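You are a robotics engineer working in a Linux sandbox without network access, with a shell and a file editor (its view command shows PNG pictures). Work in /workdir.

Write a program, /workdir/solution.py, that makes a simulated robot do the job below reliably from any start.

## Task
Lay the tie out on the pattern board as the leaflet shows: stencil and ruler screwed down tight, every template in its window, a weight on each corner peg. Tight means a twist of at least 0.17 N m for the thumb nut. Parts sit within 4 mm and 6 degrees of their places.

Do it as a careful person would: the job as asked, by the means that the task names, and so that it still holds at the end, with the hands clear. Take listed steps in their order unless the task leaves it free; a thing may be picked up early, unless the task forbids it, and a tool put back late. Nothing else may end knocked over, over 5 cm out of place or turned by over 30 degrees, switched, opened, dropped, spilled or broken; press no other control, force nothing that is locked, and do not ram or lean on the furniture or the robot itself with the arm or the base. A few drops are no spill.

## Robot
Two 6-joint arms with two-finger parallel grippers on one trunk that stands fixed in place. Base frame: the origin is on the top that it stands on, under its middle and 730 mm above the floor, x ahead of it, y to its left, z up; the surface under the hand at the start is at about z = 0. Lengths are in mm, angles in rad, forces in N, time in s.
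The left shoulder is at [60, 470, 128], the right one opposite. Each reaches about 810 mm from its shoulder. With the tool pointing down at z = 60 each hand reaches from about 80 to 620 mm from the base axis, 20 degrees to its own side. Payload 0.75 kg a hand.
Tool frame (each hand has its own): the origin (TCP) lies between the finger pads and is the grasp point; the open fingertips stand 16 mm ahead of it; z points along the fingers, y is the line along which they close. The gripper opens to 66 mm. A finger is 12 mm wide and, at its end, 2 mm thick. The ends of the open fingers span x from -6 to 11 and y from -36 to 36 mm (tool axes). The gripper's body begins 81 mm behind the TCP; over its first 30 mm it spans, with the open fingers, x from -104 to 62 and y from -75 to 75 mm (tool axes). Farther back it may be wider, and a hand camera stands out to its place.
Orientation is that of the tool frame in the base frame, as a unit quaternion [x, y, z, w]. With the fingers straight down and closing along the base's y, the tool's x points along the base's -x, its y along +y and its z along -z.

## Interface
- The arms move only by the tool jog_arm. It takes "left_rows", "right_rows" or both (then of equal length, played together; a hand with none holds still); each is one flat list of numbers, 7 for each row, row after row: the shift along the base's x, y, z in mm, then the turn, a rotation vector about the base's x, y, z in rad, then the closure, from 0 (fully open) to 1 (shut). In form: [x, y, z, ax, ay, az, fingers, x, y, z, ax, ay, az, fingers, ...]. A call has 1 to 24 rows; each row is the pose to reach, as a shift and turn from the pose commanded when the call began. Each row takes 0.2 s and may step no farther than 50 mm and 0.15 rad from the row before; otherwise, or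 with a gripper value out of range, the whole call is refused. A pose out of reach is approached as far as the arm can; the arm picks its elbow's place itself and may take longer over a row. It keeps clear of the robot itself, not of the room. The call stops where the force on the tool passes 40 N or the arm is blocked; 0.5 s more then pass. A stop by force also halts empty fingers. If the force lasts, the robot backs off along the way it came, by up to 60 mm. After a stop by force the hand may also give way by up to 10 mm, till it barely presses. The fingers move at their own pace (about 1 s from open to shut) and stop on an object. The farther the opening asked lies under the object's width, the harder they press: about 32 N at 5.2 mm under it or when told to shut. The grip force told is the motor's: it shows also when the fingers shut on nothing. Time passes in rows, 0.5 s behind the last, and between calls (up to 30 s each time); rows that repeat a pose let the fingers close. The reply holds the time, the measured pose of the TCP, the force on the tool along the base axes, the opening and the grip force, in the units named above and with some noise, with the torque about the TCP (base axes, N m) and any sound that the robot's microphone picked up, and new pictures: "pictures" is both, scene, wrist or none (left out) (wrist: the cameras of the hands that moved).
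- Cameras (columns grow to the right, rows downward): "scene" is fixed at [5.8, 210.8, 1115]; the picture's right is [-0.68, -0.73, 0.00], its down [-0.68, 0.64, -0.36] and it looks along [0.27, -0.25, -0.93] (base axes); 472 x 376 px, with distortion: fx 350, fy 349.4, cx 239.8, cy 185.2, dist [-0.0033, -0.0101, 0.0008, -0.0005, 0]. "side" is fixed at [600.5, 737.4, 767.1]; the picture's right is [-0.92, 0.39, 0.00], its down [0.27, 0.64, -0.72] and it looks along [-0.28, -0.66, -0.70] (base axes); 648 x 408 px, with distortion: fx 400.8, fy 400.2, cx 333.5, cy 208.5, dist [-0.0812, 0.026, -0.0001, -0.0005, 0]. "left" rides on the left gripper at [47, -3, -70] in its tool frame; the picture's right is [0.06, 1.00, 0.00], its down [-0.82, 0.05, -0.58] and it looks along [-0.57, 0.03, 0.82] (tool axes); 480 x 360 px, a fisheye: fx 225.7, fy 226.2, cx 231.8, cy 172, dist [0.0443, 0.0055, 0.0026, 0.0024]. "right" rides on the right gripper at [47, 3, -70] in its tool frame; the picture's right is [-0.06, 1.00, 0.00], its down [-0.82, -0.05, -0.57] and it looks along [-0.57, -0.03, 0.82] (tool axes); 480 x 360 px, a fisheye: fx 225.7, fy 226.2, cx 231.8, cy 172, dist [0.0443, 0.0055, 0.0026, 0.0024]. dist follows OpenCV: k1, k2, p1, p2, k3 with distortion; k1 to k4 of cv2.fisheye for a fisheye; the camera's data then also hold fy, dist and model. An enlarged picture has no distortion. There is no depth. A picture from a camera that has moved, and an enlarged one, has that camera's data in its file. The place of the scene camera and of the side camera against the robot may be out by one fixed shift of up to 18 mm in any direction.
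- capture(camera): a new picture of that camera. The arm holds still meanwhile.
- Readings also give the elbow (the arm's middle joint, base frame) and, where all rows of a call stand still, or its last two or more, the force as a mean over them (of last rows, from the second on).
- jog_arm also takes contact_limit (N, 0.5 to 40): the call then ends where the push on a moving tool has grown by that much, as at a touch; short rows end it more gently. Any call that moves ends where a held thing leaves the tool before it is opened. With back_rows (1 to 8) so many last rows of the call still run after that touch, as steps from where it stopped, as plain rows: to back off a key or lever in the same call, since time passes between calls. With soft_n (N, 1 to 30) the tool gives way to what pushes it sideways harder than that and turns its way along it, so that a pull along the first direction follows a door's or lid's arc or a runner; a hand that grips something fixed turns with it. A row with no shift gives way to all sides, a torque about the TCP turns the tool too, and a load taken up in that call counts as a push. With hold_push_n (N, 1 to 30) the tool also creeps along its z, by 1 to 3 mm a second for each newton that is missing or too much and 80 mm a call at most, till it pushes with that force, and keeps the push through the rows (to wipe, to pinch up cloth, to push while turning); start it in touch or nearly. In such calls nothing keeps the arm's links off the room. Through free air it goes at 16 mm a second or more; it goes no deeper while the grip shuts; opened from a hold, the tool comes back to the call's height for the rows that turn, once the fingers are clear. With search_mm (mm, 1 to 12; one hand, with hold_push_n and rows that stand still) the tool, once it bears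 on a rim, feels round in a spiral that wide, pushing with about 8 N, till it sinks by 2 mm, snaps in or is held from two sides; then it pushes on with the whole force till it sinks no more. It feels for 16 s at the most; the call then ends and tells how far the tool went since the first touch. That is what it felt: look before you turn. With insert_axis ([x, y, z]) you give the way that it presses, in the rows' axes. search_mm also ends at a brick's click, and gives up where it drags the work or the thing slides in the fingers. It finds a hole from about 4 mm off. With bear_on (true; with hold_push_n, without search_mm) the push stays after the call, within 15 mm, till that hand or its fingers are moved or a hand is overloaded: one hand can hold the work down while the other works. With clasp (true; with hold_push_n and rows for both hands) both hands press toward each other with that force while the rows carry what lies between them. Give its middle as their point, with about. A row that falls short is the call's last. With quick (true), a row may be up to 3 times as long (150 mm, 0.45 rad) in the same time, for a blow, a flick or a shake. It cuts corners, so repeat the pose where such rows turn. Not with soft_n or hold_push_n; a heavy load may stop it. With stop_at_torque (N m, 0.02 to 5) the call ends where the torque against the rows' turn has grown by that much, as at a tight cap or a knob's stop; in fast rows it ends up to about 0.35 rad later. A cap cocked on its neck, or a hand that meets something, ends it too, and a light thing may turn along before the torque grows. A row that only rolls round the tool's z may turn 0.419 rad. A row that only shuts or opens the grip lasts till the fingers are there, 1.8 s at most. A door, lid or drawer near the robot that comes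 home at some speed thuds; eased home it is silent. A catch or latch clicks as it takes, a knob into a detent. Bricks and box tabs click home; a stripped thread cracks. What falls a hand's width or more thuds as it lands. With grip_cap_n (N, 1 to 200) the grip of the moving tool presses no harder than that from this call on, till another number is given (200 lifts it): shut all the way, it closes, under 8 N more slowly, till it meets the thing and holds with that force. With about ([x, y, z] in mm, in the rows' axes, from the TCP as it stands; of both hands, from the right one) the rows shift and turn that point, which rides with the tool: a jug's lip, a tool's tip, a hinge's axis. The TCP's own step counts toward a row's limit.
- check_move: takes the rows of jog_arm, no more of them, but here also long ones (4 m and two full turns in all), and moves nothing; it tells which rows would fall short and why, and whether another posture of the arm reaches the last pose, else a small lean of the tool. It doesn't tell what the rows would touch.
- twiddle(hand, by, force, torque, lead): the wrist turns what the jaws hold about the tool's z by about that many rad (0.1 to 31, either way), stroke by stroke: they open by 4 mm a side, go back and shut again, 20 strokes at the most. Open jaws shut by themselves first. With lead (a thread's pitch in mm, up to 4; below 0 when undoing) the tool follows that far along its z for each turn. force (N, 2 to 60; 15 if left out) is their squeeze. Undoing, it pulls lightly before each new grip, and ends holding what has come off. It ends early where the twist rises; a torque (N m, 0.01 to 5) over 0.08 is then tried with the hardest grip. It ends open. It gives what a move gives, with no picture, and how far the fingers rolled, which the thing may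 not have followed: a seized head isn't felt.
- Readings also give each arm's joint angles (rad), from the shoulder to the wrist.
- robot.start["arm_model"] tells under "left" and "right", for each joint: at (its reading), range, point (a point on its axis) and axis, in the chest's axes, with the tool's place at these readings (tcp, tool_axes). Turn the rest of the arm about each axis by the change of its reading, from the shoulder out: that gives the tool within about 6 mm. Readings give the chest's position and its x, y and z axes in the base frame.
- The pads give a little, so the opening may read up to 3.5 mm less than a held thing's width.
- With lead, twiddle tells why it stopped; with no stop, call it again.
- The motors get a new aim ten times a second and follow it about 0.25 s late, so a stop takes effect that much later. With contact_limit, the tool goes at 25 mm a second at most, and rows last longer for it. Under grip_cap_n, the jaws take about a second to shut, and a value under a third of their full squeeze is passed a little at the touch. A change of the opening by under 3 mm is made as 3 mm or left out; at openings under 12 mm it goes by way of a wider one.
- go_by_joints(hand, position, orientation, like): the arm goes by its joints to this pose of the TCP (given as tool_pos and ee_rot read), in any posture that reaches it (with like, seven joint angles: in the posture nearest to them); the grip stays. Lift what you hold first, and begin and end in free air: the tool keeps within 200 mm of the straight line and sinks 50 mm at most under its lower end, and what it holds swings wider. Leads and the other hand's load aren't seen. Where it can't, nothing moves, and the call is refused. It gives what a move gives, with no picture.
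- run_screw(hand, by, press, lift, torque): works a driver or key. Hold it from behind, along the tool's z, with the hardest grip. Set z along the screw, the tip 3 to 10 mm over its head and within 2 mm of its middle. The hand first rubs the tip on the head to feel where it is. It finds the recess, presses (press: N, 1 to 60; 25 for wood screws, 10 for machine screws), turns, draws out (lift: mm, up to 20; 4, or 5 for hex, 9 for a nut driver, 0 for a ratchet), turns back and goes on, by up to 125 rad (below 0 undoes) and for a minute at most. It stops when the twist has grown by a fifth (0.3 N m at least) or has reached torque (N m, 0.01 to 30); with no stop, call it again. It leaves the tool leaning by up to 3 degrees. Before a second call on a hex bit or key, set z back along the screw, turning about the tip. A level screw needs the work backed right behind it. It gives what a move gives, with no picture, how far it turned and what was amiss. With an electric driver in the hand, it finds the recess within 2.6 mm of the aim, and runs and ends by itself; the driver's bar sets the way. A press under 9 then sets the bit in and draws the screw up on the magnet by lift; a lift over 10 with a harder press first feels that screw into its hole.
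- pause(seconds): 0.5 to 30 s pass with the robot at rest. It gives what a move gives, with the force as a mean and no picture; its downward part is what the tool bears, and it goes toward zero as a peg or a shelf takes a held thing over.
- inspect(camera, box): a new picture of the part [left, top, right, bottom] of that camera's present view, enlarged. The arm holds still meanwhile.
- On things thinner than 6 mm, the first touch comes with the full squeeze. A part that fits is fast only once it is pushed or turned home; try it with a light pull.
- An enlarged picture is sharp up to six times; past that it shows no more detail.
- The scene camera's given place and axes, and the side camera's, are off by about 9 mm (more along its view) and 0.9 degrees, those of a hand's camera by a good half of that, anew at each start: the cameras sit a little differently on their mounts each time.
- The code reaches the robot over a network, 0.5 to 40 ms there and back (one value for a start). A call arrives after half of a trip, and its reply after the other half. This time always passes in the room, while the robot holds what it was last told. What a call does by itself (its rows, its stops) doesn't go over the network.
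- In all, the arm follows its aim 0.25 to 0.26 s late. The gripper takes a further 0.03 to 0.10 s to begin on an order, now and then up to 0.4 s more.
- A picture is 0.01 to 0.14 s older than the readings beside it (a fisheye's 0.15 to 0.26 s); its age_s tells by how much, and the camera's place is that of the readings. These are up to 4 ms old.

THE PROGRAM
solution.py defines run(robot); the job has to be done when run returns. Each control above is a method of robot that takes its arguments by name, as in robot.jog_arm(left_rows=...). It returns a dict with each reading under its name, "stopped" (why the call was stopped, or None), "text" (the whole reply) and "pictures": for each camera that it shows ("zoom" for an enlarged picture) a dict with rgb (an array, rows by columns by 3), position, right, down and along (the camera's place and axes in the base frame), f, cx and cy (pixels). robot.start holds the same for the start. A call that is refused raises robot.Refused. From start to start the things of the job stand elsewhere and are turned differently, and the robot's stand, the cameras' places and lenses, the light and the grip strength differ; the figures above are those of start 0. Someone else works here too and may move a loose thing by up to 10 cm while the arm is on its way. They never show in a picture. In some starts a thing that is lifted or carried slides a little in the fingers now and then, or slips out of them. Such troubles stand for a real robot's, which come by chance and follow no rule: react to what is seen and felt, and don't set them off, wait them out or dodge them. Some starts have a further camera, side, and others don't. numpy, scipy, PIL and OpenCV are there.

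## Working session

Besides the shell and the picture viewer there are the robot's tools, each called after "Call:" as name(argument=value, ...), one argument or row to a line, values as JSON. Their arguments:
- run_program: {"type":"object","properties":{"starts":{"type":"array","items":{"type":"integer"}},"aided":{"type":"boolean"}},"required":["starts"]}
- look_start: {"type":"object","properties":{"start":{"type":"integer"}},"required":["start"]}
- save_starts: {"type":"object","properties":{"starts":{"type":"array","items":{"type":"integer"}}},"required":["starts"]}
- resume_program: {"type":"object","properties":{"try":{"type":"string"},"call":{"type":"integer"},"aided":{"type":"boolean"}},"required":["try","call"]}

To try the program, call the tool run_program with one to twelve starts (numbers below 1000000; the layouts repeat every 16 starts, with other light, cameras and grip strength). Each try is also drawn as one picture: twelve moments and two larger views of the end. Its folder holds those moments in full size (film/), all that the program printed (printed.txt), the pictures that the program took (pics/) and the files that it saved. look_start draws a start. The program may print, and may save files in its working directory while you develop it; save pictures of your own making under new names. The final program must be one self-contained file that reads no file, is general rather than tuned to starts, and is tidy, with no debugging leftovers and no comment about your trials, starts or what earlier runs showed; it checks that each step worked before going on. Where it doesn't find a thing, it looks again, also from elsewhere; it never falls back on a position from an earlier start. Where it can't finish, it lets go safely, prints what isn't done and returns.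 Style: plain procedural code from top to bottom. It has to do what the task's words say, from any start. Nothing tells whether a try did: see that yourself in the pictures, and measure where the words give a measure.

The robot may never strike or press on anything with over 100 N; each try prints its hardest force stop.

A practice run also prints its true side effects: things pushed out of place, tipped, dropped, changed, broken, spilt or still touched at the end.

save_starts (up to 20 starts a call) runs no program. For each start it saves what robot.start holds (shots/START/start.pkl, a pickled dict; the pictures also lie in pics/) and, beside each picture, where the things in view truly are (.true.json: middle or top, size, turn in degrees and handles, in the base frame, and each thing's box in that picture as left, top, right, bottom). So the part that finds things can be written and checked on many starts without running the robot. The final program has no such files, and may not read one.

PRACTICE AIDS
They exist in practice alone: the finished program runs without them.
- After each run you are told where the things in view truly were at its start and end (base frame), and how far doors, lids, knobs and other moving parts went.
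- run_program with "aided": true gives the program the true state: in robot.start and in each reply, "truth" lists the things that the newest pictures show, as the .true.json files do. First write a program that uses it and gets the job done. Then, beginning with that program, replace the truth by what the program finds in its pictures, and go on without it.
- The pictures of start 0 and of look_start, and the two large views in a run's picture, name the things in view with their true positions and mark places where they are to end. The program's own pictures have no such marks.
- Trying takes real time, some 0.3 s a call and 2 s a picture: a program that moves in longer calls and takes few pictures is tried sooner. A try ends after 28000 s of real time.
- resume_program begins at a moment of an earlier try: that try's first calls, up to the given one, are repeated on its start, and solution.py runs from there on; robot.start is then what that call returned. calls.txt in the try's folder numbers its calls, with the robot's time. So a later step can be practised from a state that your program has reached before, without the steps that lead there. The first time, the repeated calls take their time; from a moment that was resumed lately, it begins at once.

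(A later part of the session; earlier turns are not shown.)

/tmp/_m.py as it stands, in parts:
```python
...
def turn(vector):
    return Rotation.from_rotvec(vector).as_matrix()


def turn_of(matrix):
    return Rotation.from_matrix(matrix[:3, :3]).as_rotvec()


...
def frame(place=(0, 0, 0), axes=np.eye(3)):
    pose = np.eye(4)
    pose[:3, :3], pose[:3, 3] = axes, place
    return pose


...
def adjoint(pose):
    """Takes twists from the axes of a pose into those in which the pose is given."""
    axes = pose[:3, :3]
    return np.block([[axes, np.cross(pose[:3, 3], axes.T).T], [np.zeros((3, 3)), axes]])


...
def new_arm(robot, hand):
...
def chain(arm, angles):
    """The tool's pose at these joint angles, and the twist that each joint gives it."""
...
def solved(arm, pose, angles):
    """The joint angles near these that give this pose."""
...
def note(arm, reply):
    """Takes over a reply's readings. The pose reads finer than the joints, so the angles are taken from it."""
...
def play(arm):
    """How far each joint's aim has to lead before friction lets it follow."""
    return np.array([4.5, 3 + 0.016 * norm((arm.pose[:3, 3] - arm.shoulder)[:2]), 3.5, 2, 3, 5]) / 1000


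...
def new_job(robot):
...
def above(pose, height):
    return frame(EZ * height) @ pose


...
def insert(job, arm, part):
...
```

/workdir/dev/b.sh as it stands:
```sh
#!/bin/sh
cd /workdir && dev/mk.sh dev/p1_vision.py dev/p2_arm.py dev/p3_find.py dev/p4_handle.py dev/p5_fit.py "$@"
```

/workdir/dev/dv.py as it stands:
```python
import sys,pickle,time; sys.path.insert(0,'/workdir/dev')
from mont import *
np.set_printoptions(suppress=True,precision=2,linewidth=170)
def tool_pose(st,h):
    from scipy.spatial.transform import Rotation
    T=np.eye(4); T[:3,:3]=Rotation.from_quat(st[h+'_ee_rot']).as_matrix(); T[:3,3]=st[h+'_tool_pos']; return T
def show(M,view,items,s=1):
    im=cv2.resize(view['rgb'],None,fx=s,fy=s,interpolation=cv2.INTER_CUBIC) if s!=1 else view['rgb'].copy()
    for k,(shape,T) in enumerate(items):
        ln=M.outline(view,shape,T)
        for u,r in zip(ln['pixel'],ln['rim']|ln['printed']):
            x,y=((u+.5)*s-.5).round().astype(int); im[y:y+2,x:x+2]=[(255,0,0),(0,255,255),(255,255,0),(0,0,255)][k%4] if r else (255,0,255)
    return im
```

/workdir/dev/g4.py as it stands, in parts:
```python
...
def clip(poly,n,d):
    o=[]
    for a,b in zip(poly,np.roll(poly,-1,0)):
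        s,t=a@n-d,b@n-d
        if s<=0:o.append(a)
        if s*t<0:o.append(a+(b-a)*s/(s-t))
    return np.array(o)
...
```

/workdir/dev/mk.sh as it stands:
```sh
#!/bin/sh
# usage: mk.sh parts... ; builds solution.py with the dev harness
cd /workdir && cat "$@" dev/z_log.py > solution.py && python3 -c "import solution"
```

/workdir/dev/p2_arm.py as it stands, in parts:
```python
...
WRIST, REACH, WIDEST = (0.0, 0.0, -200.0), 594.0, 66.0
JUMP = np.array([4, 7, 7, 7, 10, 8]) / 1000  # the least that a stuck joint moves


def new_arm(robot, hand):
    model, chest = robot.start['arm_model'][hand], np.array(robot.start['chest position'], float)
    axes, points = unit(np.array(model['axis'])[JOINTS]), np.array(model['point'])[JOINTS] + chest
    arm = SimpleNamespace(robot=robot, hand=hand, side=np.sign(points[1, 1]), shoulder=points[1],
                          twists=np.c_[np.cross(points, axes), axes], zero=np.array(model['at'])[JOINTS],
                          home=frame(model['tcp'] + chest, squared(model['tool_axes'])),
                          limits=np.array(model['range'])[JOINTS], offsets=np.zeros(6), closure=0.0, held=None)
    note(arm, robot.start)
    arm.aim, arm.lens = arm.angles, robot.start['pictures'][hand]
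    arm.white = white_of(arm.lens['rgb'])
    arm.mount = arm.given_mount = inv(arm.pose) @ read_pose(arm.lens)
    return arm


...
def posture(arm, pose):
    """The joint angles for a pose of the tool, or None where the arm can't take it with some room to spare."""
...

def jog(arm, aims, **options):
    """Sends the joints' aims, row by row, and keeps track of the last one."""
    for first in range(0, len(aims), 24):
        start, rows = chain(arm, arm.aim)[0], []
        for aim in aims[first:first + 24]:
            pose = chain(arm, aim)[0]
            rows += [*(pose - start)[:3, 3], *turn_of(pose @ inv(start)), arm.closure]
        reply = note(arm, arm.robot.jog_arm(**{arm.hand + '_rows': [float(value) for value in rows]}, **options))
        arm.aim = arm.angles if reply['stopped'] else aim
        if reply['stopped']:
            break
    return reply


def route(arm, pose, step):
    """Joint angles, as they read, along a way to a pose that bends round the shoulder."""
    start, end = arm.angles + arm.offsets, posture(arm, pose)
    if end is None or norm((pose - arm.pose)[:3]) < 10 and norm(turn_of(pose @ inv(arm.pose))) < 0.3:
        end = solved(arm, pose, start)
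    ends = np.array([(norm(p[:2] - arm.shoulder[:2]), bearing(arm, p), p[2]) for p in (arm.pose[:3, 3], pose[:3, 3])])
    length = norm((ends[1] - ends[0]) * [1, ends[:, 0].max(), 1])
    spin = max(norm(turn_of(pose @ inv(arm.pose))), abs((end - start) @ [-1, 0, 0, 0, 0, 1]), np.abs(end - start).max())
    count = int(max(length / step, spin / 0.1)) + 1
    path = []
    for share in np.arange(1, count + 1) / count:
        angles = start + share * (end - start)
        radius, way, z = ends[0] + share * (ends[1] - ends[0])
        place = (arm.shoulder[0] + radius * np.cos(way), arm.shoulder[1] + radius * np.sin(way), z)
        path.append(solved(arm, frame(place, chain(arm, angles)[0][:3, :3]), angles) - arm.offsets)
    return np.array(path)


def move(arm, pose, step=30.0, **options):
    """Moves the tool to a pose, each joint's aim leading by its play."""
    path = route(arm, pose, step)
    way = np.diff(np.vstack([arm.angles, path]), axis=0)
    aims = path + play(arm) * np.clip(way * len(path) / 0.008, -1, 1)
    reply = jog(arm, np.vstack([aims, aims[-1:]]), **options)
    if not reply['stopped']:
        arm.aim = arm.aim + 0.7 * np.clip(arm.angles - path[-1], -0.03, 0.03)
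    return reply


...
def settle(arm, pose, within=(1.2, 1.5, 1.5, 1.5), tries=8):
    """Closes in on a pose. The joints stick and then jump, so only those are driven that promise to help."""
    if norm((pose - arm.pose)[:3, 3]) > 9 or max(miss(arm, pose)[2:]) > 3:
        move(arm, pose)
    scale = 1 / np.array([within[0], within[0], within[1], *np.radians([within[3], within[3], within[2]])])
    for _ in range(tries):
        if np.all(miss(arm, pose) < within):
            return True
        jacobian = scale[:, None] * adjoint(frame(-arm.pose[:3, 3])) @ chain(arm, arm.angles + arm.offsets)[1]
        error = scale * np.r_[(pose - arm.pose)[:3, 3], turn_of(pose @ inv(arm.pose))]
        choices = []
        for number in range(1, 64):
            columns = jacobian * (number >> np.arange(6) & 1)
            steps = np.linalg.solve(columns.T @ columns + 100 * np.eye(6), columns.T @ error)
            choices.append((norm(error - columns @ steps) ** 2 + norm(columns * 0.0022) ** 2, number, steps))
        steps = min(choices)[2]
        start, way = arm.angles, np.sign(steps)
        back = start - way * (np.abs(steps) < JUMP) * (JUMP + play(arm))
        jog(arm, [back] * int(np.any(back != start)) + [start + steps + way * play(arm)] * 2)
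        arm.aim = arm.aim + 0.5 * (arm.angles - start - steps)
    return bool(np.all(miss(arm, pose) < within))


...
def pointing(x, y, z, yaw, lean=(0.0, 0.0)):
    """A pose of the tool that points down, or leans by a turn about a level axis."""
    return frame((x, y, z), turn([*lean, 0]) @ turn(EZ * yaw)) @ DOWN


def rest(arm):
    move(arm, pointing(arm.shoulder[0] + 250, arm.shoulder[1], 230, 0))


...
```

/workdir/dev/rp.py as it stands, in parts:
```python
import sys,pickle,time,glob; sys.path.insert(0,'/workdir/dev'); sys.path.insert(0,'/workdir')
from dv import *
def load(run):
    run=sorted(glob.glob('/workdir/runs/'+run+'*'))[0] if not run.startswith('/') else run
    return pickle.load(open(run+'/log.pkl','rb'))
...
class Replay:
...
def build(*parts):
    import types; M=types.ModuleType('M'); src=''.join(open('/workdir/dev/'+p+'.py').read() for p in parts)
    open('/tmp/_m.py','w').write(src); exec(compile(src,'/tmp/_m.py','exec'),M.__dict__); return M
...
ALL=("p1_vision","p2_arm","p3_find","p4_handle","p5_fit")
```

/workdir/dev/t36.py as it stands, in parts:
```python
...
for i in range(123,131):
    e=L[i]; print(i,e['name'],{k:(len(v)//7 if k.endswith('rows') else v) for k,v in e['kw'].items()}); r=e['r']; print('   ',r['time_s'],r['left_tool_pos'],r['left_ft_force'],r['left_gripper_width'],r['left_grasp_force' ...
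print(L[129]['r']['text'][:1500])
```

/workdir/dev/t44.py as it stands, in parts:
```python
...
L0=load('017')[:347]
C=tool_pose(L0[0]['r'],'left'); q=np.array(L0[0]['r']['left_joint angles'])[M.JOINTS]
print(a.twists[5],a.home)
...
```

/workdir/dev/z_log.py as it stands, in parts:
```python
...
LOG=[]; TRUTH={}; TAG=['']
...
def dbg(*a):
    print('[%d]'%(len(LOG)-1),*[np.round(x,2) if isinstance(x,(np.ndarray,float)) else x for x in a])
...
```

```bash
cd /workdir && cat > /tmp/a.py <<'E'
import sys; sys.path.insert(0,'/workdir/dev')
from rp import *
L=load('017')
for i,e in enumerate(L):
    if e['name']=='twiddle' or (i+1<len(L) and L[i+1]['name']=='twiddle'):
        print(i,e['name'],{k:v for k,v in e['kw'].items() if 'rows' not in k}); t=e['r']['text']; print(t[:t.find('truth')][:1200] if e['name']=='twiddle' else (e['r']['left_tool_pos'],e['r']['left_ee_rot'],e['r']['left_joint angles']))
        print([ (t['centre'],t['yaw']) for t in e['r'].get('truth') or [] if 'nut' in t['name']])
E
python3 /tmp/a.py
```

```text
373 jog_arm {}
([326.9, 65.5, 70.3], [0.495, 0.868, -0.019, -0.017], [0.967, 0.522, 0.0, 1.351, 0.051, 1.286, -0.084])
[([331.0, 70.0, 53.0], 169.0), ([125.0, 155.0, 8.0], -111.0)]
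374 twiddle {'hand': 'left', 'by': 6, 'lead': 1.0, 'torque': 0.22}
time_s: 502.8
left_tool_pos: [323.5, 64.2, 64.2]
left_ee_rot: [0.995, 0.1, -0.022, -0.002]
left_ft_force: [1.2, -3.7, 0.8]
left_mean force: [1.4, -2.53, 0.08]
left_wrist_torque: [0.04, 0.03, 0.02]
left_gripper_width: 66.0
left_grasp_force: 0.1
left_joint angles: [0.979, 0.532, 0.0, 1.353, 0.038, 1.281, -1.974]
left_elbow: [173.1, 301.0, 356.2]
right_tool_pos: [299.4, -475.4, 227.4]
right_ee_rot: [-0.001, 1.0, -0.001, -0.027]
right_ft_force: [-0.1, -0.8, 0.2]
right_mean force: [0.1, 0.03, 0.16]
right_wrist_torque: [0.02, -0.01, 0.0]
right_gripper_width: 66.0
right_grasp_force: 0.1
right_joint angles: [-0.021, -0.36, 0.0, 1.939, -0.003, 1.616, -0.023]
right_elbow: [10.0, -469.1, 430.0]
chest position: [0.1, -0.1, 128.1]
chest axes: [[1.0, 0.0, 0.0], [0.0, 1.0, 0.0], [0.0, 0.0, 1.0]]
fingers rolled: 5.061
strokes: 
[([331.0, 70.0, 47.0], -146.0), ([125.0, 155.0, 8.0], -111.0)]
375 twiddle {'hand': 'left', 'by': 20, 'lead': 1.0, 'torque': 0.22}
time_s: 592.5
left_tool_pos: [328.1, 69.7, 55.0]
left_ee_rot: [0.997, -0.074, -0.021, 0.005]
left_ft_force: [0.2, 0.8, 0.8]
left_mean force: [-0.15, 0.85, 0.46]
left_wrist_torque: [0.07, 0.0, -0.04]
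left_gripper_width: 66.0
left_grasp_force: 0.1
left_joint angles: [0.965, 0.531, 0.0, 1.388, 0.04, 1.243, -2.339]
left_elbow: [175.9, 303.0, 357.0]
right_tool_pos: [299.4, -475.4, 227.4]
right_ee_rot: [-0.001, 1.0, -0.001, -0.027]
right_ft_force: [0.0, 0.0, -0.1]
right_mean force: [0.26, 0.03, 0.06]
right_wrist_torque: [0.0, -0.03, 0.01]
right_gripper_width: 66.0
right_grasp_force: 0.0
right_joint angles: [-0.021, -0.36, 0.0, 1.939, -0.003, 1.616, -0.023]
right_elbow: [10.0, -469.1, 430.0]
chest position: [0.1, -0.1, 128.1]
chest axes: [[1.0, 0.0, 0.0], [0.0, 1.0, 0.0], [0.0, 0.0, 1.0]]
fingers rolled: 7.959
strokes: 
[([331.0, 72.0, 46.0], 134.0), ([125.0, 155.0, 8.0], -111.0)]
376 twiddle {'hand': 'left', 'by': 20, 'lead': 1.0, 'torque': 0.22}
time_s: 669.9
left_tool_pos: [325.7, 68.3, 63.1]
left_ee_rot: [0.974, -0.225, -0.015, 0.009]
left_ft_force: [1.2, -3.1, 0.3]
left_mean force: [2.0, -2.71, 0.7]
left_wrist_torque: [-0.03, 0.02, 0.03]
left_gripper_width: 66.0
left_grasp_force: 0.0
left_joint angles: [0.972, 0.513, 0.0, 1.388, 0.035, 1.25, -2.635]
left_elbow: [172.1, 305.0, 360.1]
right_tool_pos: [299.4, -475.4, 227.4]
right_ee_rot: [-0.001, 1.0, -0.001, -0.027]
right_ft_force: [0.3, 0.9, 0.7]
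right_mean force: [-0.02, 0.01, -0.22]
right_wrist_torque: [-0.01, 0.0, 0.01]
right_gripper_width: 66.0
right_grasp_force: 0.0
right_joint angles: [-0.021, -0.36, 0.0, 1.939, -0.003, 1.616, -0.023]
right_elbow: [10.0, -469.1, 430.0]
chest position: [0.1, -0.1, 128.1]
chest axes: [[1.0, 0.0, 0.0], [0.0, 1.0, 0.0], [0.0, 0.0, 1.0]]
fingers rolled: 12.915
strokes: 
[([331.0, 72.0, 44.0], 121.0), ([125.0, 155.0, 8.0], -111.0)]
377 twiddle {'hand': 'left', 'by': 20, 'lead': 1.0, 'torque': 0.22}
time_s: 743.4
left_tool_pos: [324.8, 66.6, 60.0]
left_ee_rot: [0.967, -0.255, -0.011, 0.009]
left_ft_force: [0.1, 1.1, 0.6]
left_mean force: [-0.03, 0.82, 0.9]
left_wrist_torque: [-0.04, 0.01, -0.02]
left_gripper_width: 66.0
left_grasp_force: 0.1
left_joint angles: [0.979, 0.52, 0.0, 1.388, 0.03, 1.239, -2.69]
left_elbow: [172.0, 303.9, 358.9]
right_tool_pos: [299.4, -475.4, 227.4]
right_ee_rot: [-0.001, 1.0, -0.001, -0.027]
right_ft_force: [0.6, 0.2, 0.6]
right_mean force: [-0.02, 0.12, 0.04]
right_wrist_torque: [-0.01, 0.01, -0.01]
right_gripper_width: 66.0
right_grasp_force: 0.1
right_joint angles: [-0.021, -0.36, 0.0, 1.939, -0.003, 1.616, -0.023]
right_elbow: [10.0, -469.1, 430.0]
chest position: [0.1, -0.1, 128.1]
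chest axes: [[1.0, 0.0, 0.0], [0.0, 1.0, 0.0], [0.0, 0.0, 1.0]]
fingers rolled: 6.842
strokes: 
[([331.0, 71.0, 43.0], 91.0), ([125.0, 155.0, 8.0], -111.0)]
378 twiddle {'hand': 'left', 'by': 20, 'lead': 1.0, 'torque': 0.22}
time_s: 790.0
left_tool_pos: [325.7, 67.2, 59.1]
left_ee_rot: [0.83, 0.558, -0.014, -0.005]
left_ft_force: [-0.9, 1.3, -1.2]
left_mean force: [-0.62, 0.71, -0.1]
left_wrist_torque: [0.01, -0.01, -0.02]
left_gripper_width: 38.0
left_grasp_force: 0.0
left_joint angles: [0.976, 0.524, 0.0, 1.386, 0.028, 1.244, -0.993]
left_elbow: [173.0, 303.0, 358.1]
right_tool_pos: [299.4, -475.4, 227.4]
right_ee_rot: [-0.001, 1.0, -0.001, -0.027]
right_ft_force: [0.2, -0.3, -0.2]
right_mean force: [-0.03, 0.06, 0.0]
right_wrist_torque: [-0.01, -0.04, -0.03]
right_gripper_width: 66.0
right_grasp_force: 0.0
right_joint angles: [-0.021, -0.36, 0.0, 1.939, -0.003, 1.616, -0.023]
right_elbow: [10.0, -469.1, 430.0]
chest position: [0.1, -0.1, 128.1]
chest axes: [[1.0, 0.0, 0.0], [0.0, 1.0, 0.0], [0.0, 0.0, 1.0]]
fingers rolled: 7.714
strokes: 5
stopped: the twist at the wrist rose to the torque asked fo
[([331.0, 71.0, 41.0], 14.0), ([125.0, 155.0, 8.0], -111.0)]
379 twiddle {'hand': 'left', 'by': 20, 'lead': 1.0, 'torque': 0.22}
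time_s: 833.0
left_tool_pos: [327.3, 69.1, 54.9]
left_ee_rot: [0.849, 0.527, -0.009, -0.012]
left_ft_force: [0.6, 0.5, 0.3]
left_mean force: [-0.4, 0.54, -0.09]
left_wrist_torque: [0.04, -0.02, 0.05]
left_gripper_width: 57.8
left_grasp_force: 0.1
left_joint angles: [0.976, 0.536, 0.0, 1.381, 0.017, 1.251, -1.061]
left_elbow: [175.0, 301.1, 356.1]
right_tool_pos: [299.4, -475.4, 227.4]
right_ee_rot: [-0.001, 1.0, -0.001, -0.027]
right_ft_force: [0.4, 0.1, 0.9]
right_mean force: [-0.08, 0.12, 0.26]
right_wrist_torque: [0.03, 0.01, -0.03]
right_gripper_width: 66.0
right_grasp_force: 0.0
right_joint angles: [-0.021, -0.36, 0.0, 1.939, -0.003, 1.616, -0.023]
right_elbow: [10.0, -469.1, 430.0]
chest position: [0.1, -0.1, 128.1]
chest axes: [[1.0, 0.0, 0.0], [0.0, 1.0, 0.0], [0.0, 0.0, 1.0]]
fingers rolled: 3.019
strokes: 5
stopped: the twist at the wrist rose to the torque asked fo
[([332.0, 71.0, 41.0], 12.0), ([125.0, 155.0, 8.0], -111.0)]
431 jog_arm {}
([311.2, 452.1, 243.1], [-0.001, 0.999, -0.033, 0.028], [0.019, -0.391, 0.0, 1.915, 0.065, 1.562, 0.021])
[([332.0, 71.0, 41.0], 12.0), ([329.0, -120.0, 50.0], -83.0)]
432 twiddle {'hand': 'right', 'by': 6, 'lead': 1.0, 'torque': 0.22}
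time_s: 927.0
left_tool_pos: [310.7, 452.8, 243.3]
left_ee_rot: [-0.002, 0.999, -0.033, 0.028]
left_ft_force: [0.4, 0.2, 0.9]
left_mean force: [0.39, 0.08, 0.0]
left_wrist_torque: [-0.04, 0.02, 0.01]
left_gripper_width: 38.0
left_grasp_force: 0.0
left_joint angles: [0.017, -0.393, 0.0, 1.916, 0.065, 1.562, 0.021]
left_elbow: [0.1, 470.8, 428.0]
right_tool_pos: [332.4, -126.5, 64.7]
right_ee_rot: [-0.632, 0.774, -0.015, -0.029]
right_ft_force: [0.5, 0.4, -0.7]
right_mean force: [0.73, 0.69, -0.36]
right_wrist_torque: [-0.02, -0.04, 0.0]
right_gripper_width: 38.0
right_grasp_force: 0.0
right_joint angles: [0.908, 0.41, 0.0, 1.555, -0.017, 1.241, -0.457]
right_elbow: [166.8, -332.9, 378.9]
chest position: [0.1, -0.1, 128.1]
chest axes: [[1.0, 0.0, 0.0], [0.0, 1.0, 0.0], [0.0, 0.0, 1.0]]
fingers rolled: 6.004
strokes: 
[([332.0, 71.0, 41.0], 12.0), ([330.0, -119.0, 47.0], -72.0)]
433 twiddle {'hand': 'right', 'by': 20, 'lead': 1.0, 'torque': 0.22}
time_s: 990.4
left_tool_pos: [310.6, 453.0, 243.5]
left_ee_rot: [-0.003, 0.999, -0.033, 0.029]
left_ft_force: [0.8, -0.2, 0.6]
left_mean force: [0.07, -0.1, 0.34]
left_wrist_torque: [0.03, -0.01, -0.01]
left_gripper_width: 38.0
left_grasp_force: 0.2
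left_joint angles: [0.017, -0.394, 0.0, 1.916, 0.065, 1.562, 0.023]
left_elbow: [0.1, 470.8, 428.0]
right_tool_pos: [332.2, -126.1, 55.2]
right_ee_rot: [0.753, 0.657, -0.032, 0.015]
right_ft_force: [-1.2, -1.1, -0.8]
right_mean force: [-1.21, -1.39, -1.53]
right_wrist_torque: [0.02, -0.05, 0.06]
right_gripper_width: 38.0
right_grasp_force: 0.0
right_joint angles: [0.909, 0.426, 0.0, 1.564, -0.017, 1.22, 2.62]
right_elbow: [170.0, -328.9, 377.1]
chest position: [0.1, -0.1, 128.1]
chest axes: [[1.0, 0.0, 0.0], [0.0, 1.0, 0.0], [0.0, 0.0, 1.0]]
fingers rolled: 18.85
strokes: 
[([331.0, 70.0, 41.0], 12.0), ([328.0, -120.0, 44.0], -65.0)]
434 twiddle {'hand': 'right', 'by': 20, 'lead': 1.0, 'torque': 0.22}
time_s: 1050.6
left_tool_pos: [310.6, 453.1, 243.6]
left_ee_rot: [-0.003, 0.999, -0.033, 0.029]
left_ft_force: [0.4, 0.2, -0.2]
left_mean force: [0.07, 0.17, -0.29]
left_wrist_torque: [0.01, -0.01, -0.01]
left_gripper_width: 38.0
left_grasp_force: 0.0
left_joint angles: [0.017, -0.394, 0.0, 1.916, 0.065, 1.562, 0.023]
left_elbow: [0.1, 470.8, 428.0]
right_tool_pos: [330.4, -125.4, 51.4]
right_ee_rot: [0.772, 0.635, -0.029, 0.01]
right_ft_force: [-1.1, 0.1, 1.0]
right_mean force: [-0.71, -0.28, 0.8]
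right_wrist_torque: [-0.03, 0.01, 0.03]
right_gripper_width: 66.0
right_grasp_force: 0.1
right_joint angles: [0.908, 0.426, 0.0, 1.58, -0.005, 1.197, 2.674]
right_elbow: [169.0, -329.9, 377.0]
chest position: [0.1, -0.1, 128.1]
chest axes: [[1.0, 0.0, 0.0], [0.0, 1.0, 0.0], [0.0, 0.0, 1.0]]
fingers rolled: 4.712
strokes: 
[([331.0, 70.0, 41.0], 12.0), ([328.0, -120.0, 43.0], 25.0)]
435 twiddle {'hand': 'right', 'by': 20, 'lead': 1.0, 'torque': 0.22}
time_s: 1137.2
left_tool_pos: [310.6, 453.1, 243.6]
left_ee_rot: [-0.003, 0.999, -0.033, 0.029]
left_ft_force: [0.8, -0.1, -0.7]
left_mean force: [0.15, -0.02, 0.39]
left_wrist_torque: [-0.03, 0.01, 0.0]
left_gripper_width: 38.0
left_grasp_force: 0.1
left_joint angles: [0.017, -0.394, 0.0, 1.916, 0.065, 1.562, 0.023]
left_elbow: [0.1, 470.8, 428.0]
right_tool_pos: [331.5, -129.1, 54.7]
right_ee_rot: [0.498, 0.867, -0.036, 0.001]
right_ft_force: [-0.5, -0.8, 0.0]
right_mean force: [-0.27, -0.77, -0.34]
right_wrist_torque: [0.01, -0.04, 0.06]
right_gripper_width: 66.0
right_grasp_force: 0.0
right_joint angles: [0.904, 0.421, 0.0, 1.576, -0.012, 1.216, 1.951]
right_elbow: [169.0, -331.0, 378.1]
chest position: [0.1, -0.1, 128.1]
chest axes: [[1.0, 0.0, 0.0], [0.0, 1.0, 0.0], [0.0, 0.0, 1.0]]
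fingers rolled: 7.679
strokes: 
[([331.0, 70.0, 41.0], 12.0), ([328.0, -120.0, 42.0], -94.0)]
436 twiddle {'hand': 'right', 'by': 20, 'lead': 1.0, 'torque': 0.22}
time_s: 1215.7
left_tool_pos: [310.6, 453.1, 243.6]
left_ee_rot: [-0.003, 0.999, -0.033, 0.029]
left_ft_force: [0.6, 0.2, 0.2]
left_mean force: [-0.02, 0.02, -0.2]
left_wrist_torque: [-0.05, 0.02, 0.05]
left_gripper_width: 38.0
left_grasp_force: 0.0
left_joint angles: [0.017, -0.394, 0.0, 1.916, 0.065, 1.562, 0.023]
left_elbow: [0.1, 470.8, 428.0]
right_tool_pos: [323.3, -129.8, 56.8]
right_ee_rot: [-0.117, 0.992, -0.036, -0.025]
right_ft_force: [0.0, -0.4, -0.7]
right_mean force: [-0.06, -0.1, 0.0]
right_wrist_torque: [-0.02, 0.04, -0.01]
right_gripper_width: 65.7
right_grasp_force: 0.0
right_joint angles: [0.918, 0.41, 0.0, 1.585, -0.016, 1.234, 0.688]
right_elbow: [166.1, -331.9, 379.1]
chest position: [0.1, -0.1, 128.1]
chest axes: [[1.0, 0.0, 0.0], [0.0, 1.0, 0.0], [0.0, 0.0, 1.0]]
fingers rolled: 3.787
strokes: 3
stopped: the twist at the wrist rose to the torque asked fo
[([331.0, 70.0, 41.0], 12.0), ([329.0, -120.0, 41.0], 100.0)]
437 twiddle {'hand': 'right', 'by': 20, 'lead': 1.0, 'torque': 0.22}
time_s: 1230.5
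left_tool_pos: [310.6, 453.1, 243.6]
left_ee_rot: [-0.003, 0.999, -0.033, 0.029]
left_ft_force: [-0.1, 0.2, -0.7]
left_mean force: [0.09, 0.0, 0.11]
left_wrist_torque: [0.01, -0.05, 0.0]
left_gripper_width: 38.0
left_grasp_force: 0.0
left_joint angles: [0.017, -0.394, 0.0, 1.916, 0.065, 1.562, 0.023]
left_elbow: [0.1, 470.8, 428.0]
right_tool_pos: [317.3, -122.9, 59.2]
right_ee_rot: [0.189, 0.981, -0.035, -0.021]
right_ft_force: [-0.6, -0.3, -0.3]
right_mean force: [0.01, -0.37, -0.22]
right_wrist_torque: [0.04, -0.03, 0.01]
right_gripper_width: 33.0
right_grasp_force: 0.1
right_joint angles: [0.929, 0.408, 0.0, 1.578, 0.009, 1.237, 1.307]
right_elbow: [164.1, -331.0, 379.9]
chest position: [0.1, -0.1, 128.1]
chest axes: [[1.0, 0.0, 0.0], [0.0, 1.0, 0.0], [0.0, 0.0, 1.0]]
fingers rolled: 0.419
strokes: 2
stopped: it turns too hard, or the strokes slip, at about 0.17 N 
[([331.0, 69.0, 41.0], 12.0), ([329.0, -121.0, 41.0], 100.0)]
```

```bash
cd /workdir && cat > dev/t47.py <<'E'
import sys; sys.path.insert(0,'/workdir/dev')
from rp import *
from numpy.linalg import inv,norm
M=build(*ALL)
SAG=np.array([0,-16,-14,0,4,0])
for run in ('017','019','020','021','013','014','015','016','008','009_start0','009_start7','010'):
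 L=load(run)
 for H in ('left','right'):
  try: a=M.new_arm(Replay(load('017') if 'arm_model' not in L[0]['r'] else L),H)
  except Exception as e: print(run,e); continue
  C=None; segs=[]
  for i,e in list(enumerate(L))[1:]:
    if e['r'] is None: continue
    if e['name']=='twiddle' and e['kw']['hand']==H: C=None
    if e['name']=='jog_arm' and H+'_rows' in e['kw']:
        r=np.array(e['kw'][H+'_rows'][-7:])
        if e['r']['stopped'] and 'measured' in e['r']['text']:
            C=tool_pose(e['r'],H); segs.append((i,e['r']['stopped'][:70],[],[])); continue
        if C is None: continue
        C=M.frame(C[:3,3]+r[:3],M.turn(r[3:6])@C[:3,:3])
        M.note(a,e['r']); qc=M.solved(a,C,a.angles); T,J=M.chain(a,a.angles); J=M.adjoint(M.frame(-T[:3,3]))@J
        E=np.zeros((6,6)); E[:3,:3]=np.eye(3); E[3:,3:]=T[:3,:3]/1000
        segs[-1][2].append(1000*inv(J)@E); segs[-1][3].append((qc-a.angles)*1000-SAG)
  for i,why,A,B in segs:
    if len(A)<10: continue
    n=len(A); A=np.vstack(A);B=np.concatenate(B); w=np.tile(1/np.array([4,10,6,3,4,5]),n)
    x=np.linalg.lstsq(A*w[:,None],B*w,rcond=None)[0]
    print(run,H,i,n,'pos',x[:3].round(1),'rot',x[3:].round(0),'res',(B-A@x).reshape(-1,6).std(0).round(0),why[25:])
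E
python3 dev/t47.py
```

```text
019 'left'
019 'right'
020 left 95 29 pos [ -1.8   3.5 -10. ] rot [-25.  -3.   7.] res [2. 6. 9. 2. 6. 6.] nd): the torque grew by the amount asked; the
020 left 126 26 pos [  1.    5.  -10.8] rot [-1. 19.  5.] res [ 6.  6.  8.  4. 10.  7.] nd): the held thing left the tool; the comman
020 left 154 15 pos [-1.   3.6 -9.8] rot [-1. 23. -3.] res [7. 7. 5. 5. 3. 6.] nd): the held thing left the tool; the comman
020 'right'
021 'left'
021 'right'
014 'left'
014 'right'
015 'right'
016 'right'Traceback (most recent call last):
  File "/workdir/dev/t47.py", line 7, in <module>
    L=load(run)
  File "/workdir/dev/rp.py", line 5, in load
    return pickle.load(open(run+'/log.pkl','rb'))
                       ~~~~^^^^^^^^^^^^^^^^^^^^^
FileNotFoundError: [Errno 2] No such file or directory: '/workdir/runs/008_start0/log.pkl'
```

```bash
cd /workdir && cp dev/p2_arm.py dev/old_p2.py && python3 - <<'E'
import re
s=open('dev/p2_arm.py').read()
s=s.replace("""JUMP = np.array([4, 7, 7, 7, 10, 8]) / 1000  # the least that a stuck joint moves
""","""JUMP = np.array([4, 7, 7, 7, 10, 8]) / 1000  # the least that a stuck joint moves
SAG = np.array([0, 16, 14, 0, -4, 0]) / 1000  # how far the joints hang behind their command at first
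""")
s=s.replace("""    arm.aim, arm.lens = arm.angles, robot.start['pictures'][hand]
""","""    arm.aim, arm.sag, arm.command = arm.angles, SAG, chain(arm, arm.angles - SAG)[0]
    arm.lens = robot.start['pictures'][hand]
""")
old=s[s.index("def jog(arm"):s.index("def route(")]
new='''def jog(arm, aims, **options):
    """Sends the joints' aims, row by row. Rows count from the pose last commanded, so that one is kept track of."""
    for first in range(0, len(aims), 24):
        rows = []
        for aim in aims[first:first + 24]:
            pose = chain(arm, aim - arm.sag)[0]
            rows += [*(pose - arm.command)[:3, 3], *turn_of(pose @ inv(arm.command)), arm.closure]
        reply = note(arm, arm.robot.jog_arm(**{arm.hand + '_rows': [float(value) for value in rows]}, **options))
        arm.aim, arm.command = aim, pose
        if reply['stopped']:
            arm.aim, arm.command = arm.angles, chain(arm, arm.angles - arm.sag)[0]
            break
    return reply


def learn(arm, overshoot):
    arm.sag, arm.aim = arm.sag + overshoot, arm.aim + overshoot


def take_command(arm):
    """Makes the commanded pose known, which it isn't at the start or after a stop. The hand has to be in free air."""
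    arm.aim, arm.command = arm.angles, chain(arm, arm.angles - arm.sag)[0]
    note(arm, arm.robot.go_by_joints(hand=arm.hand, position=arm.command[:3, 3].tolist(), like=np.insert(arm.angles, 2, 0).tolist(),
                                     orientation=Rotation.from_matrix(arm.command[:3, :3]).as_quat().tolist()))


'''
s=s.replace(old,new)
s=s.replace("arm.aim = arm.aim + 0.7 * np.clip(arm.angles - path[-1], -0.03, 0.03)","learn(arm, 0.7 * np.clip(arm.angles - path[-1], -0.03, 0.03))")
s=s.replace("arm.aim = arm.aim + 0.5 * (arm.angles - start - steps)","learn(arm, 0.5 * (arm.angles - start - steps))")
open('dev/p2_arm.py','w').write(s)
E
cat > dev/e14.py <<'E'

def run(robot):
    job=new_job(robot); rnd=np.random.default_rng(1)
    for a in job.arms: rest(a)
    for a in job.arms:
        for seg in range(3):
            TAG[0]='seg%d'%seg
            if seg==1:
                move(a,pointing(130,a.side*200,60,0)); r=move(a,pointing(130,a.side*200,-10,0),4,contact_limit=3); dbg('stop',r['stopped'],a.pose[:3,3]); move(a,above(a.pose,100))
            else:
                q=a.angles; take_command(a); dbg('sync',(a.angles-q)*1000,LOG[-1]['r']['text'][-300:],LOG[-1]['r']['time_s']-LOG[-2]['r']['time_s'])
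            for k in range(22):
                while 1:
                    p=pointing(rnd.uniform(140,480),a.side*rnd.uniform(60,420),rnd.uniform(110,160),rnd.uniform(-3,3))
                    if posture(a,p) is not None and norm(p[:2,3]-a.shoulder[:2])>230: break
                move(a,p)
            dbg(a.sag*1000)
        rest(a)
E
dev/b.sh dev/e14.py
```

```text
(no output)
```

Call:
run_program(
  starts=[3,8],
  aided=true,
)

```text
start 3: the program ran to its end; ended at 612 s after 181 calls; force stops 0; side effects: none; picture: runs/022_start3/film.png
truly, at the start (base frame, mm): pattern board middle [394.0, -26.0, 28.0], turned -90.0 degrees; tie stencil middle [330.0, 355.0, 21.0], turned -19.0 degrees; guide ruler middle [229.0, -25.0, 20.0], turned -90.0 degrees; knot template middle [307.0, -359.0, 21.0], turned 2.0 degrees; upper blade template middle [469.0, -330.0, 21.0], turned -165.0 degrees; middle blade template middle [369.0, -450.0, 21.0], turned 17.0 degrees; lower blade template middle [307.0, -275.0, 21.0], turned -100.0 degrees; tip template middle [487.0, -428.0, 21.0], turned 170.0 degrees; collar template middle [387.0, -353.0, 21.0], turned -28.0 degrees; collar template middle [387.0, -281.0, 21.0], turned -75.0 degrees; pattern weight middle [228.0, 160.0, 20.0], turned -90.0 degrees; pattern weight middle [225.0, -210.0, 20.0], turned -90.0 degrees; pattern weight middle [225.0, -300.0, 20.0], turned -90.0 degrees; pattern weight middle [224.0, -390.0, 20.0], turned -90.0 degrees; thumb nut middle [80.0, 249.0, 8.0], turned 140.0 degrees; thumb nut middle [125.0, 155.0, 8.0], turned -111.0 degrees
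truly, at the end (base frame, mm): pattern board middle [394.0, -26.0, 28.0], turned -90.0 degrees; tie stencil middle [330.0, 355.0, 21.0], turned -19.0 degrees; guide ruler middle [229.0, -25.0, 20.0], turned -90.0 degrees; knot template middle [307.0, -359.0, 21.0], turned 2.0 degrees; upper blade template middle [469.0, -330.0, 21.0], turned -165.0 degrees; middle blade template middle [369.0, -450.0, 21.0], turned 17.0 degrees; lower blade template middle [307.0, -275.0, 21.0], turned -100.0 degrees; tip template middle [487.0, -428.0, 21.0], turned 170.0 degrees; collar template middle [387.0, -353.0, 21.0], turned -28.0 degrees; collar template middle [387.0, -281.0, 21.0], turned -75.0 degrees; pattern weight middle [228.0, 160.0, 20.0], turned -90.0 degrees; pattern weight middle [225.0, -210.0, 20.0], turned -90.0 degrees; pattern weight middle [225.0, -300.0, 20.0], turned -90.0 degrees; pattern weight middle [224.0, -390.0, 20.0], turned -90.0 degrees; thumb nut middle [80.0, 249.0, 8.0], turned 140.0 degrees; thumb nut middle [123.0, 150.0, 8.0], turned -112.0 degrees
[3] sync [ 0.81 -2.98  2.13 -0.01  4.85  0.8 ] 3, 1.0]
right_wrist_torque: [0.0, 0.07, -0.05]
right_gripper_width: 66.0
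right_grasp_force: 0.0
right_joint angles: [0.002, -0.354, 0.0, 1.923, -0.002, 1.571, -0.003]
right_elbow: [12.1, -469.9, 430.1]
chest position: [0.1, -0.1, 128.1]
chest axes: [[1.0, 0.0, 0.0], [0.0, 1.0, 0.0], [0.0, 0.0, 1.0]] 0.7
[38] [ 0.68 16.18 14.48  0.37 -0.19 -1.55]
[41] stop stopped in row 10 (left hand): the force on the tool changed by as much as was asked; the commanded pose now lies on the row's line, as far along as the tool got [130.1 196.7  31.8]
[73] [ 3.47 11.02  4.45 -3.59 10.55  4.65]
[74] sync [ 2.27  1.92 -2.77 -1.58 -9.24  0.34] , 0.5]
right_wrist_torque: [-0.01, 0.0, -0.01]
right_gripper_width: 66.0
right_grasp_force: 0.0
right_joint angles: [-0.005, -0.365, 0.0, 1.932, -0.002, 1.567, -0.005]
right_elbow: [7.9, -470.0, 430.0]
chest position: [0.1, -0.1, 128.1]
chest axes: [[1.0, 0.0, 0.0], [0.0, 1.0, 0.0], [0.0, 0.0, 1.0]] 0.7
[104] [ 0.18 16.28 10.2   0.24  6.99  3.07]
[107] sync [ -6.81 -11.56   6.31   0.01   5.25  -2.82] -1.9]
right_wrist_torque: [-0.05, -0.03, 0.06]
right_gripper_width: 66.0
right_grasp_force: 0.1
right_joint angles: [-0.005, -0.365, 0.0, 1.929, -0.002, 1.576, -0.005]
right_elbow: [7.9, -470.0, 430.0]
chest position: [0.1, -0.1, 128.1]
chest axes: [[1.0, 0.0, 0.0], [0.0, 1.0, 0.0], [0.0, 0.0, 1.0]] 0.7
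[129] [-2.78 15.48  8.25  2.34 -1.31 -3.33]
[131] stop stopped in row 14 (right hand): the force on the tool changed by as much as was asked; the commanded pose now lies on the row's line, as far along as the tool got [ 129.2 -198.5   18.3]
[155] [-0.64  9.85 14.34  1.81 -1.91  5.62]
[156] sync [ 0.33 -0.24 -0.36 -3.81  3.19  1.48] 1, -0.2]
right_wrist_torque: [0.03, -0.01, -0.04]
right_gripper_width: 66.0
right_grasp_force: 0.0
right_joint angles: [0.199, 0.087, 0.0, 1.798, 0.0, 1.276, -1.182]
right_elbow: [143.8, -453.0, 422.0]
chest position: [0.1, -0.1, 128.1]
chest axes: [[1.0, 0.0, 0.0], [0.0, 1.0, 0.0], [0.0, 0.0, 1.0]] 0.8
[180] [ 0.88  8.56  6.35 -1.11  2.87  3.83]

start 8: the program ran to its end; ended at 602 s after 178 calls; force stops 0; side effects: none; picture: runs/022_start8/film.png
truly, at the start (base frame, mm): pattern board middle [403.0, -11.0, 28.0], turned -90.0 degrees; tie stencil middle [455.0, 364.0, 21.0], turned -27.0 degrees; guide ruler middle [238.0, -11.0, 20.0], turned -90.0 degrees; knot template middle [398.0, -338.0, 21.0], turned -70.0 degrees; upper blade template middle [476.0, -263.0, 21.0], turned -105.0 degrees; middle blade template middle [343.0, -418.0, 21.0], turned 110.0 degrees; lower blade template middle [317.0, -261.0, 21.0], turned -100.0 degrees; tip template middle [503.0, -464.0, 18.0], turned -113.0 degrees; collar template middle [482.0, -336.0, 21.0], turned -110.0 degrees; collar template middle [398.0, -250.0, 21.0], turned -52.0 degrees; pattern weight middle [236.0, 174.0, 20.0], turned -90.0 degrees; pattern weight middle [235.0, -196.0, 20.0], turned -90.0 degrees; pattern weight middle [235.0, -286.0, 20.0], turned -90.0 degrees; pattern weight middle [235.0, -376.0, 20.0], turned -90.0 degrees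; thumb nut middle [228.0, 419.0, 17.0], turned -22.0 degrees; thumb nut middle [140.0, 124.0, 8.0], turned 47.0 degrees
truly, at the end (base frame, mm): pattern board middle [403.0, -11.0, 28.0], turned -90.0 degrees; tie stencil middle [455.0, 364.0, 21.0], turned -27.0 degrees; guide ruler middle [238.0, -11.0, 20.0], turned -90.0 degrees; knot template middle [398.0, -338.0, 21.0], turned -70.0 degrees; upper blade template middle [476.0, -263.0, 21.0], turned -105.0 degrees; middle blade template middle [343.0, -418.0, 21.0], turned 110.0 degrees; lower blade template middle [317.0, -261.0, 21.0], turned -100.0 degrees; tip template middle [503.0, -464.0, 18.0], turned -113.0 degrees; collar template middle [482.0, -336.0, 21.0], turned -110.0 degrees; collar template middle [398.0, -250.0, 21.0], turned -52.0 degrees; pattern weight middle [236.0, 174.0, 20.0], turned -90.0 degrees; pattern weight middle [235.0, -196.0, 20.0], turned -90.0 degrees; pattern weight middle [235.0, -286.0, 20.0], turned -90.0 degrees; pattern weight middle [235.0, -376.0, 20.0], turned -90.0 degrees; thumb nut middle [228.0, 419.0, 17.0], turned -22.0 degrees; thumb nut middle [140.0, 124.0, 8.0], turned 47.0 degrees
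[3] sync [ 0.8  -1.01  2.15 -0.02  4.85  0.8 ]  0.7, 1.5]
right_wrist_torque: [-0.04, 0.05, -0.04]
right_gripper_width: 66.0
right_grasp_force: 0.0
right_joint angles: [0.003, -0.361, 0.0, 1.925, 0.0, 1.571, 0.002]
right_elbow: [9.9, -470.0, 430.2]
chest position: [-0.1, 0.2, 128.1]
chest axes: [[1.0, 0.0, 0.0], [0.0, 1.0, 0.0], [0.0, 0.0, 1.0]] 0.7
[37] [ 1.5  15.86  4.27 -2.22  4.79  2.68]
[39] stop stopped in row 14 (left hand): the force on the tool changed by as much as was asked; the commanded pose now lies on the row's line, as far along as the tool got [131.1 198.4  17.5]
[70] [-0.52 15.21 -0.64  1.42  7.46  0.07]
[71] sync [-0.35 -2.31  1.4  -6.08 -4.67  5.37] 0, 0.7]
right_wrist_torque: [-0.04, 0.0, -0.02]
right_gripper_width: 66.0
right_grasp_force: 0.0
right_joint angles: [-0.002, -0.372, 0.0, 1.932, 0.002, 1.571, -0.002]
right_elbow: [7.0, -470.2, 429.0]
chest position: [-0.1, 0.2, 128.1]
chest axes: [[1.0, 0.0, 0.0], [0.0, 1.0, 0.0], [0.0, 0.0, 1.0]] 0.7
[101] [ 2.93 11.99 13.05 -2.14  0.68 -1.5 ]
[104] sync [ -4.42 -11.25   8.32   2.02   0.93  -2.4 ] 2, -1.7]
right_wrist_torque: [0.03, -0.05, 0.0]
right_gripper_width: 66.0
right_grasp_force: 0.1
right_joint angles: [-0.002, -0.372, 0.0, 1.932, 0.002, 1.574, -0.002]
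right_elbow: [7.0, -470.2, 429.0]
chest position: [-0.1, 0.2, 128.1]
chest axes: [[1.0, 0.0, 0.0], [0.0, 1.0, 0.0], [0.0, 0.0, 1.0]] 0.7
[126] [ 0.89 15.31  9.17 -1.72 -1.61 -0.47]
[128] stop stopped in row 15 (right hand): the force on the tool changed by as much as was asked; the commanded pose now lies on the row's line, as far along as the tool got [ 130.6 -198.8   15.5]
[152] [-3.33  1.25 22.29 -4.23 -3.31 -2.94]
[153] sync [ 0.33  1.69 -3.57 -0.87 -0.83  0.61] 0.6, -1.4]
right_wrist_torque: [0.01, -0.03, 0.07]
right_gripper_width: 66.0
right_grasp_force: 0.1
right_joint angles: [0.201, 0.08, 0.0, 1.806, 0.0, 1.241, -1.182]
right_elbow: [142.1, -452.9, 422.0]
chest position: [-0.1, 0.2, 128.1]
chest axes: [[1.0, 0.0, 0.0], [0.0, 1.0, 0.0], [0.0, 0.0, 1.0]] 0.7
[177] [-0.51  7.47  8.56 -0.04 -1.91  2.57]
```

```bash
cd /workdir && cat > dev/t48.py <<'E'
import sys; sys.path.insert(0,'/workdir/dev')
from rp import *
from numpy.linalg import inv,norm
from scipy.spatial.transform import Rotation as R
np.set_printoptions(suppress=True,linewidth=200)
M=build(*ALL)
ALLD=[]
for run in ('022_start3','022_start8'):
 L=load(run)
 for H in ('left','right'):
  a=M.new_arm(Replay(L),H); C=None; segs=[]
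  for i,e in list(enumerate(L))[1:]:
    if e['name']=='go_by_joints' and e['kw']['hand']==H:
        C=M.frame(e['kw']['position'],R.from_quat(e['kw']['orientation']).as_matrix()); segs.append((i,'sync',[],[],[])); M.note(a,e['r'])
    if e['name']=='jog_arm' and H+'_rows' in e['kw'] and C is not None:
        rows=np.array(e['kw'][H+'_rows']).reshape(-1,7); r=rows[-1]
        if e['r']['stopped']:
            k=int(e['r']['stopped'].split()[3])-1; r=rows[k]; C=M.frame(C[:3,3]+r[:3],M.turn(r[3:6])@C[:3,:3]); print('  row',k,C[:3,3].round(1),e['r'][H+'_tool_pos'])
            segs.append((i,'stop',[],[],[])); continue
        C=M.frame(C[:3,3]+r[:3],M.turn(r[3:6])@C[:3,:3])
        q0=a.angles; M.note(a,e['r']); qc=M.solved(a,C,a.angles); T,J=M.chain(a,a.angles); J=M.adjoint(M.frame(-T[:3,3]))@J
        E=np.zeros((6,6)); E[:3,:3]=np.eye(3); E[3:,3:]=T[:3,:3]/1000
        way=np.clip((a.angles-q0)/0.02,-1,1)
        segs[-1][2].append(np.c_[1000*inv(J)@E,np.eye(6),np.diag(way*M.play(a)*1000)]); segs[-1][3].append((qc-a.angles)*1000)
        if segs[-1][1]=='sync': ALLD.append((a.angles,way,(qc-a.angles)*1000,norm((T[:3,3]-a.shoulder)[:2]),run,H))
  for i,why,A,B,_ in segs:
    n=len(A); A=np.vstack(A);B=np.concatenate(B); w=np.tile(1/np.array([4,6,5,3,4,5]),n)
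    P=np.diag([1/5]*3+[1/30]*3+[1/30]*6+[1e-3]*6)
    x=np.linalg.lstsq(np.vstack([A*w[:,None],P]),np.r_[B*w,np.zeros(18)],rcond=None)[0]
    print(run,H,i,why,n,'pos',x[:3].round(1),'rot',x[3:6].round(0),'sag',x[6:12].round(0),'play',x[12:].round(1),'res',(B-A@x).reshape(-1,6).std(0).round(0))
for j in range(6):
  for key in sorted({d[4:] for d in ALLD}):
    D=[d for d in ALLD if d[4:]==key]
    A=np.array([[1,d[1][j],(d[3]-400)/100,d[1][j]*(d[3]-400)/100] for d in D]); B=np.array([d[2][j] for d in D]); x=np.linalg.lstsq(A,B,rcond=None)[0]
    print(j,key,x.round(1),(B-A@x).std().round(1))
E
python3 dev/t48.py
```

```text
  row 9 [131.6 196.   27. ] [130.1, 196.7, 31.8]
022_start3 left 3 sync 37 pos [-0.3 -0.4 -1.8] rot [-0. -0.  1.] sag [ -1. -16. -14.  -1.   6.  -0.] play [ 0.9  0.9  2.8 -2.9  0.4  1.3] res [2. 3. 3. 2. 3. 3.]
022_start3 left 41 stop 32 pos [ -0.2   3.5 -10.9] rot [-16.   4.  -2.] sag [ -1. -11. -11.  -0.  -1.   2.] play [ 0.9  0.8  2.6 -0.1  0.3  1.1] res [2. 4. 4. 2. 3. 4.]
022_start3 left 74 sync 32 pos [ 0.9  0.8 -1.3] rot [-0. -1. -2.] sag [  3. -14. -14.  -1.   5.   2.] play [ 1.   1.1  2.6 -0.9  0.1  1.1] res [3. 5. 4. 2. 3. 3.]
  row 13 [ 130.6 -198.3   10.5] [129.2, -198.5, 18.3]
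022_start3 right 107 sync 23 pos [-0.2  0.7 -2.1] rot [-0.  0. -1.] sag [ -1. -18. -13.  -1.   6.  -1.] play [ 1.2  1.   2.6 -2.   0.3  1. ] res [2. 4. 3. 1. 4. 3.]
022_start3 right 131 stop 24 pos [ -0.7  -3.7 -10.8] rot [12.  6.  0.] sag [ -1. -10. -11.   0.  -2.   1.] play [ 1.3  0.8  2.5 -0.4  0.5  0.9] res [2. 4. 3. 2. 2. 3.]
022_start3 right 156 sync 25 pos [ 0.4 -0.3 -1.3] rot [-0. -0.  0.] sag [  2. -15. -13.  -0.   5.   0.] play [ 1.1  0.7  2.3 -1.7  0.2  1.2] res [2. 4. 2. 2. 2. 3.]
  row 13 [129.5 198.2   9.6] [131.1, 198.4, 17.5]
022_start8 left 3 sync 35 pos [-0.9  0.1  0. ] rot [0. 0. 1.] sag [ -1. -11. -12.   1.  -1.  -1.] play [ 1.2  0.8  2.7 -2.1  0.8  1.3] res [2. 5. 3. 2. 3. 4.]
022_start8 left 39 stop 31 pos [ -2.3   2.3 -10.7] rot [-12.  -0.   3.] sag [ -1. -14.  -4.   1.  -4.  -3.] play [ 1.4  0.6  2.1 -1.2  0.   1.4] res [2. 3. 4. 2. 3. 3.]
022_start8 left 71 sync 32 pos [ 1.   0.5 -0.6] rot [ 0. -1. -2.] sag [  3. -14. -10.   1.   1.   2.] play [ 1.2  1.1  2.7 -0.7  0.8  1.5] res [2. 4. 2. 2. 3. 3.]
  row 14 [ 129.9 -197.6    6.4] [130.6, -198.8, 15.5]
022_start8 right 104 sync 23 pos [-0.3  1.4 -1.2] rot [-0. -0. -1.] sag [ -3. -19.  -9.   0.   3.  -1.] play [ 1.5  0.9  2.1 -1.9  0.3  1.3] res [2. 4. 3. 1. 3. 3.]
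022_start8 right 128 stop 24 pos [  0.3  -1.2 -11.1] rot [ 0. -2.  1.] sag [  2. -10.  -8.   1.  -4.   1.] play [ 1.2  0.8  2.2 -0.2  0.6  0.9] res [2. 4. 2. 2. 3. 4.]
022_start8 right 153 sync 25 pos [-0.1 -0.2 -0.2] rot [-1. -0.  0.] sag [  1. -14. -10.  -1.   2.   0.] play [ 1.3  0.8  2.1 -0.9  0.3  1.2] res [2. 5. 4. 1. 3. 3.]
0 ('022_start3', 'left') [ 0.4  3.9  1.  -1.4] 2.3
0 ('022_start3', 'right') [ 0.6  5.  -0.2 -0.3] 1.9
0 ('022_start8', 'left') [ 0.1  5.8 -0.1  0. ] 2.4
0 ('022_start8', 'right') [-0.   5.8  0.2 -0.8] 2.0
1 ('022_start3', 'left') [-15.4  10.1  -4.2   2.8] 3.4
1 ('022_start3', 'right') [-16.2  10.7  -5.2   3.2] 2.4
1 ('022_start8', 'left') [-15.6  10.2  -5.    3.2] 2.7
1 ('022_start8', 'right') [-16.9  10.6  -4.9   3.2] 2.8
2 ('022_start3', 'left') [-10.8   8.9  -1.1   0.1] 3.4
2 ('022_start3', 'right') [-9.7  8.6 -0.5  0.5] 3.0
2 ('022_start8', 'left') [-9.1  9.2  0.1  0.3] 2.9
2 ('022_start8', 'right') [-8.9  7.8  0.2  0.4] 3.5
3 ('022_start3', 'left') [-0.9 -4.  -0.4  1.6] 1.8
3 ('022_start3', 'right') [-0.4 -4.   0.3 -1.2] 1.5
3 ('022_start8', 'left') [ 1.2 -3.9  0.1 -1.6] 2.1
3 ('022_start8', 'right') [ 0.1 -3.6 -0.2 -1.7] 1.4
4 ('022_start3', 'left') [ 0.5  0.5  0.6 -0.6] 2.9
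4 ('022_start3', 'right') [-0.4  1.4 -0.3  0.4] 3.0
4 ('022_start8', 'left') [-1.2  2.2 -0.2  0.1] 2.8
4 ('022_start8', 'right') [-0.5  1.7 -0.9  0.8] 3.1
5 ('022_start3', 'left') [ 0.5  6.   1.1 -0.2] 3.0
5 ('022_start3', 'right') [ 0.   5.4 -0.3 -0.5] 3.3
5 ('022_start8', 'left') [ 0.3  7.1 -0.   0.8] 3.8
5 ('022_start8', 'right') [-0.2  6.3  0.3  0.2] 3.2
```

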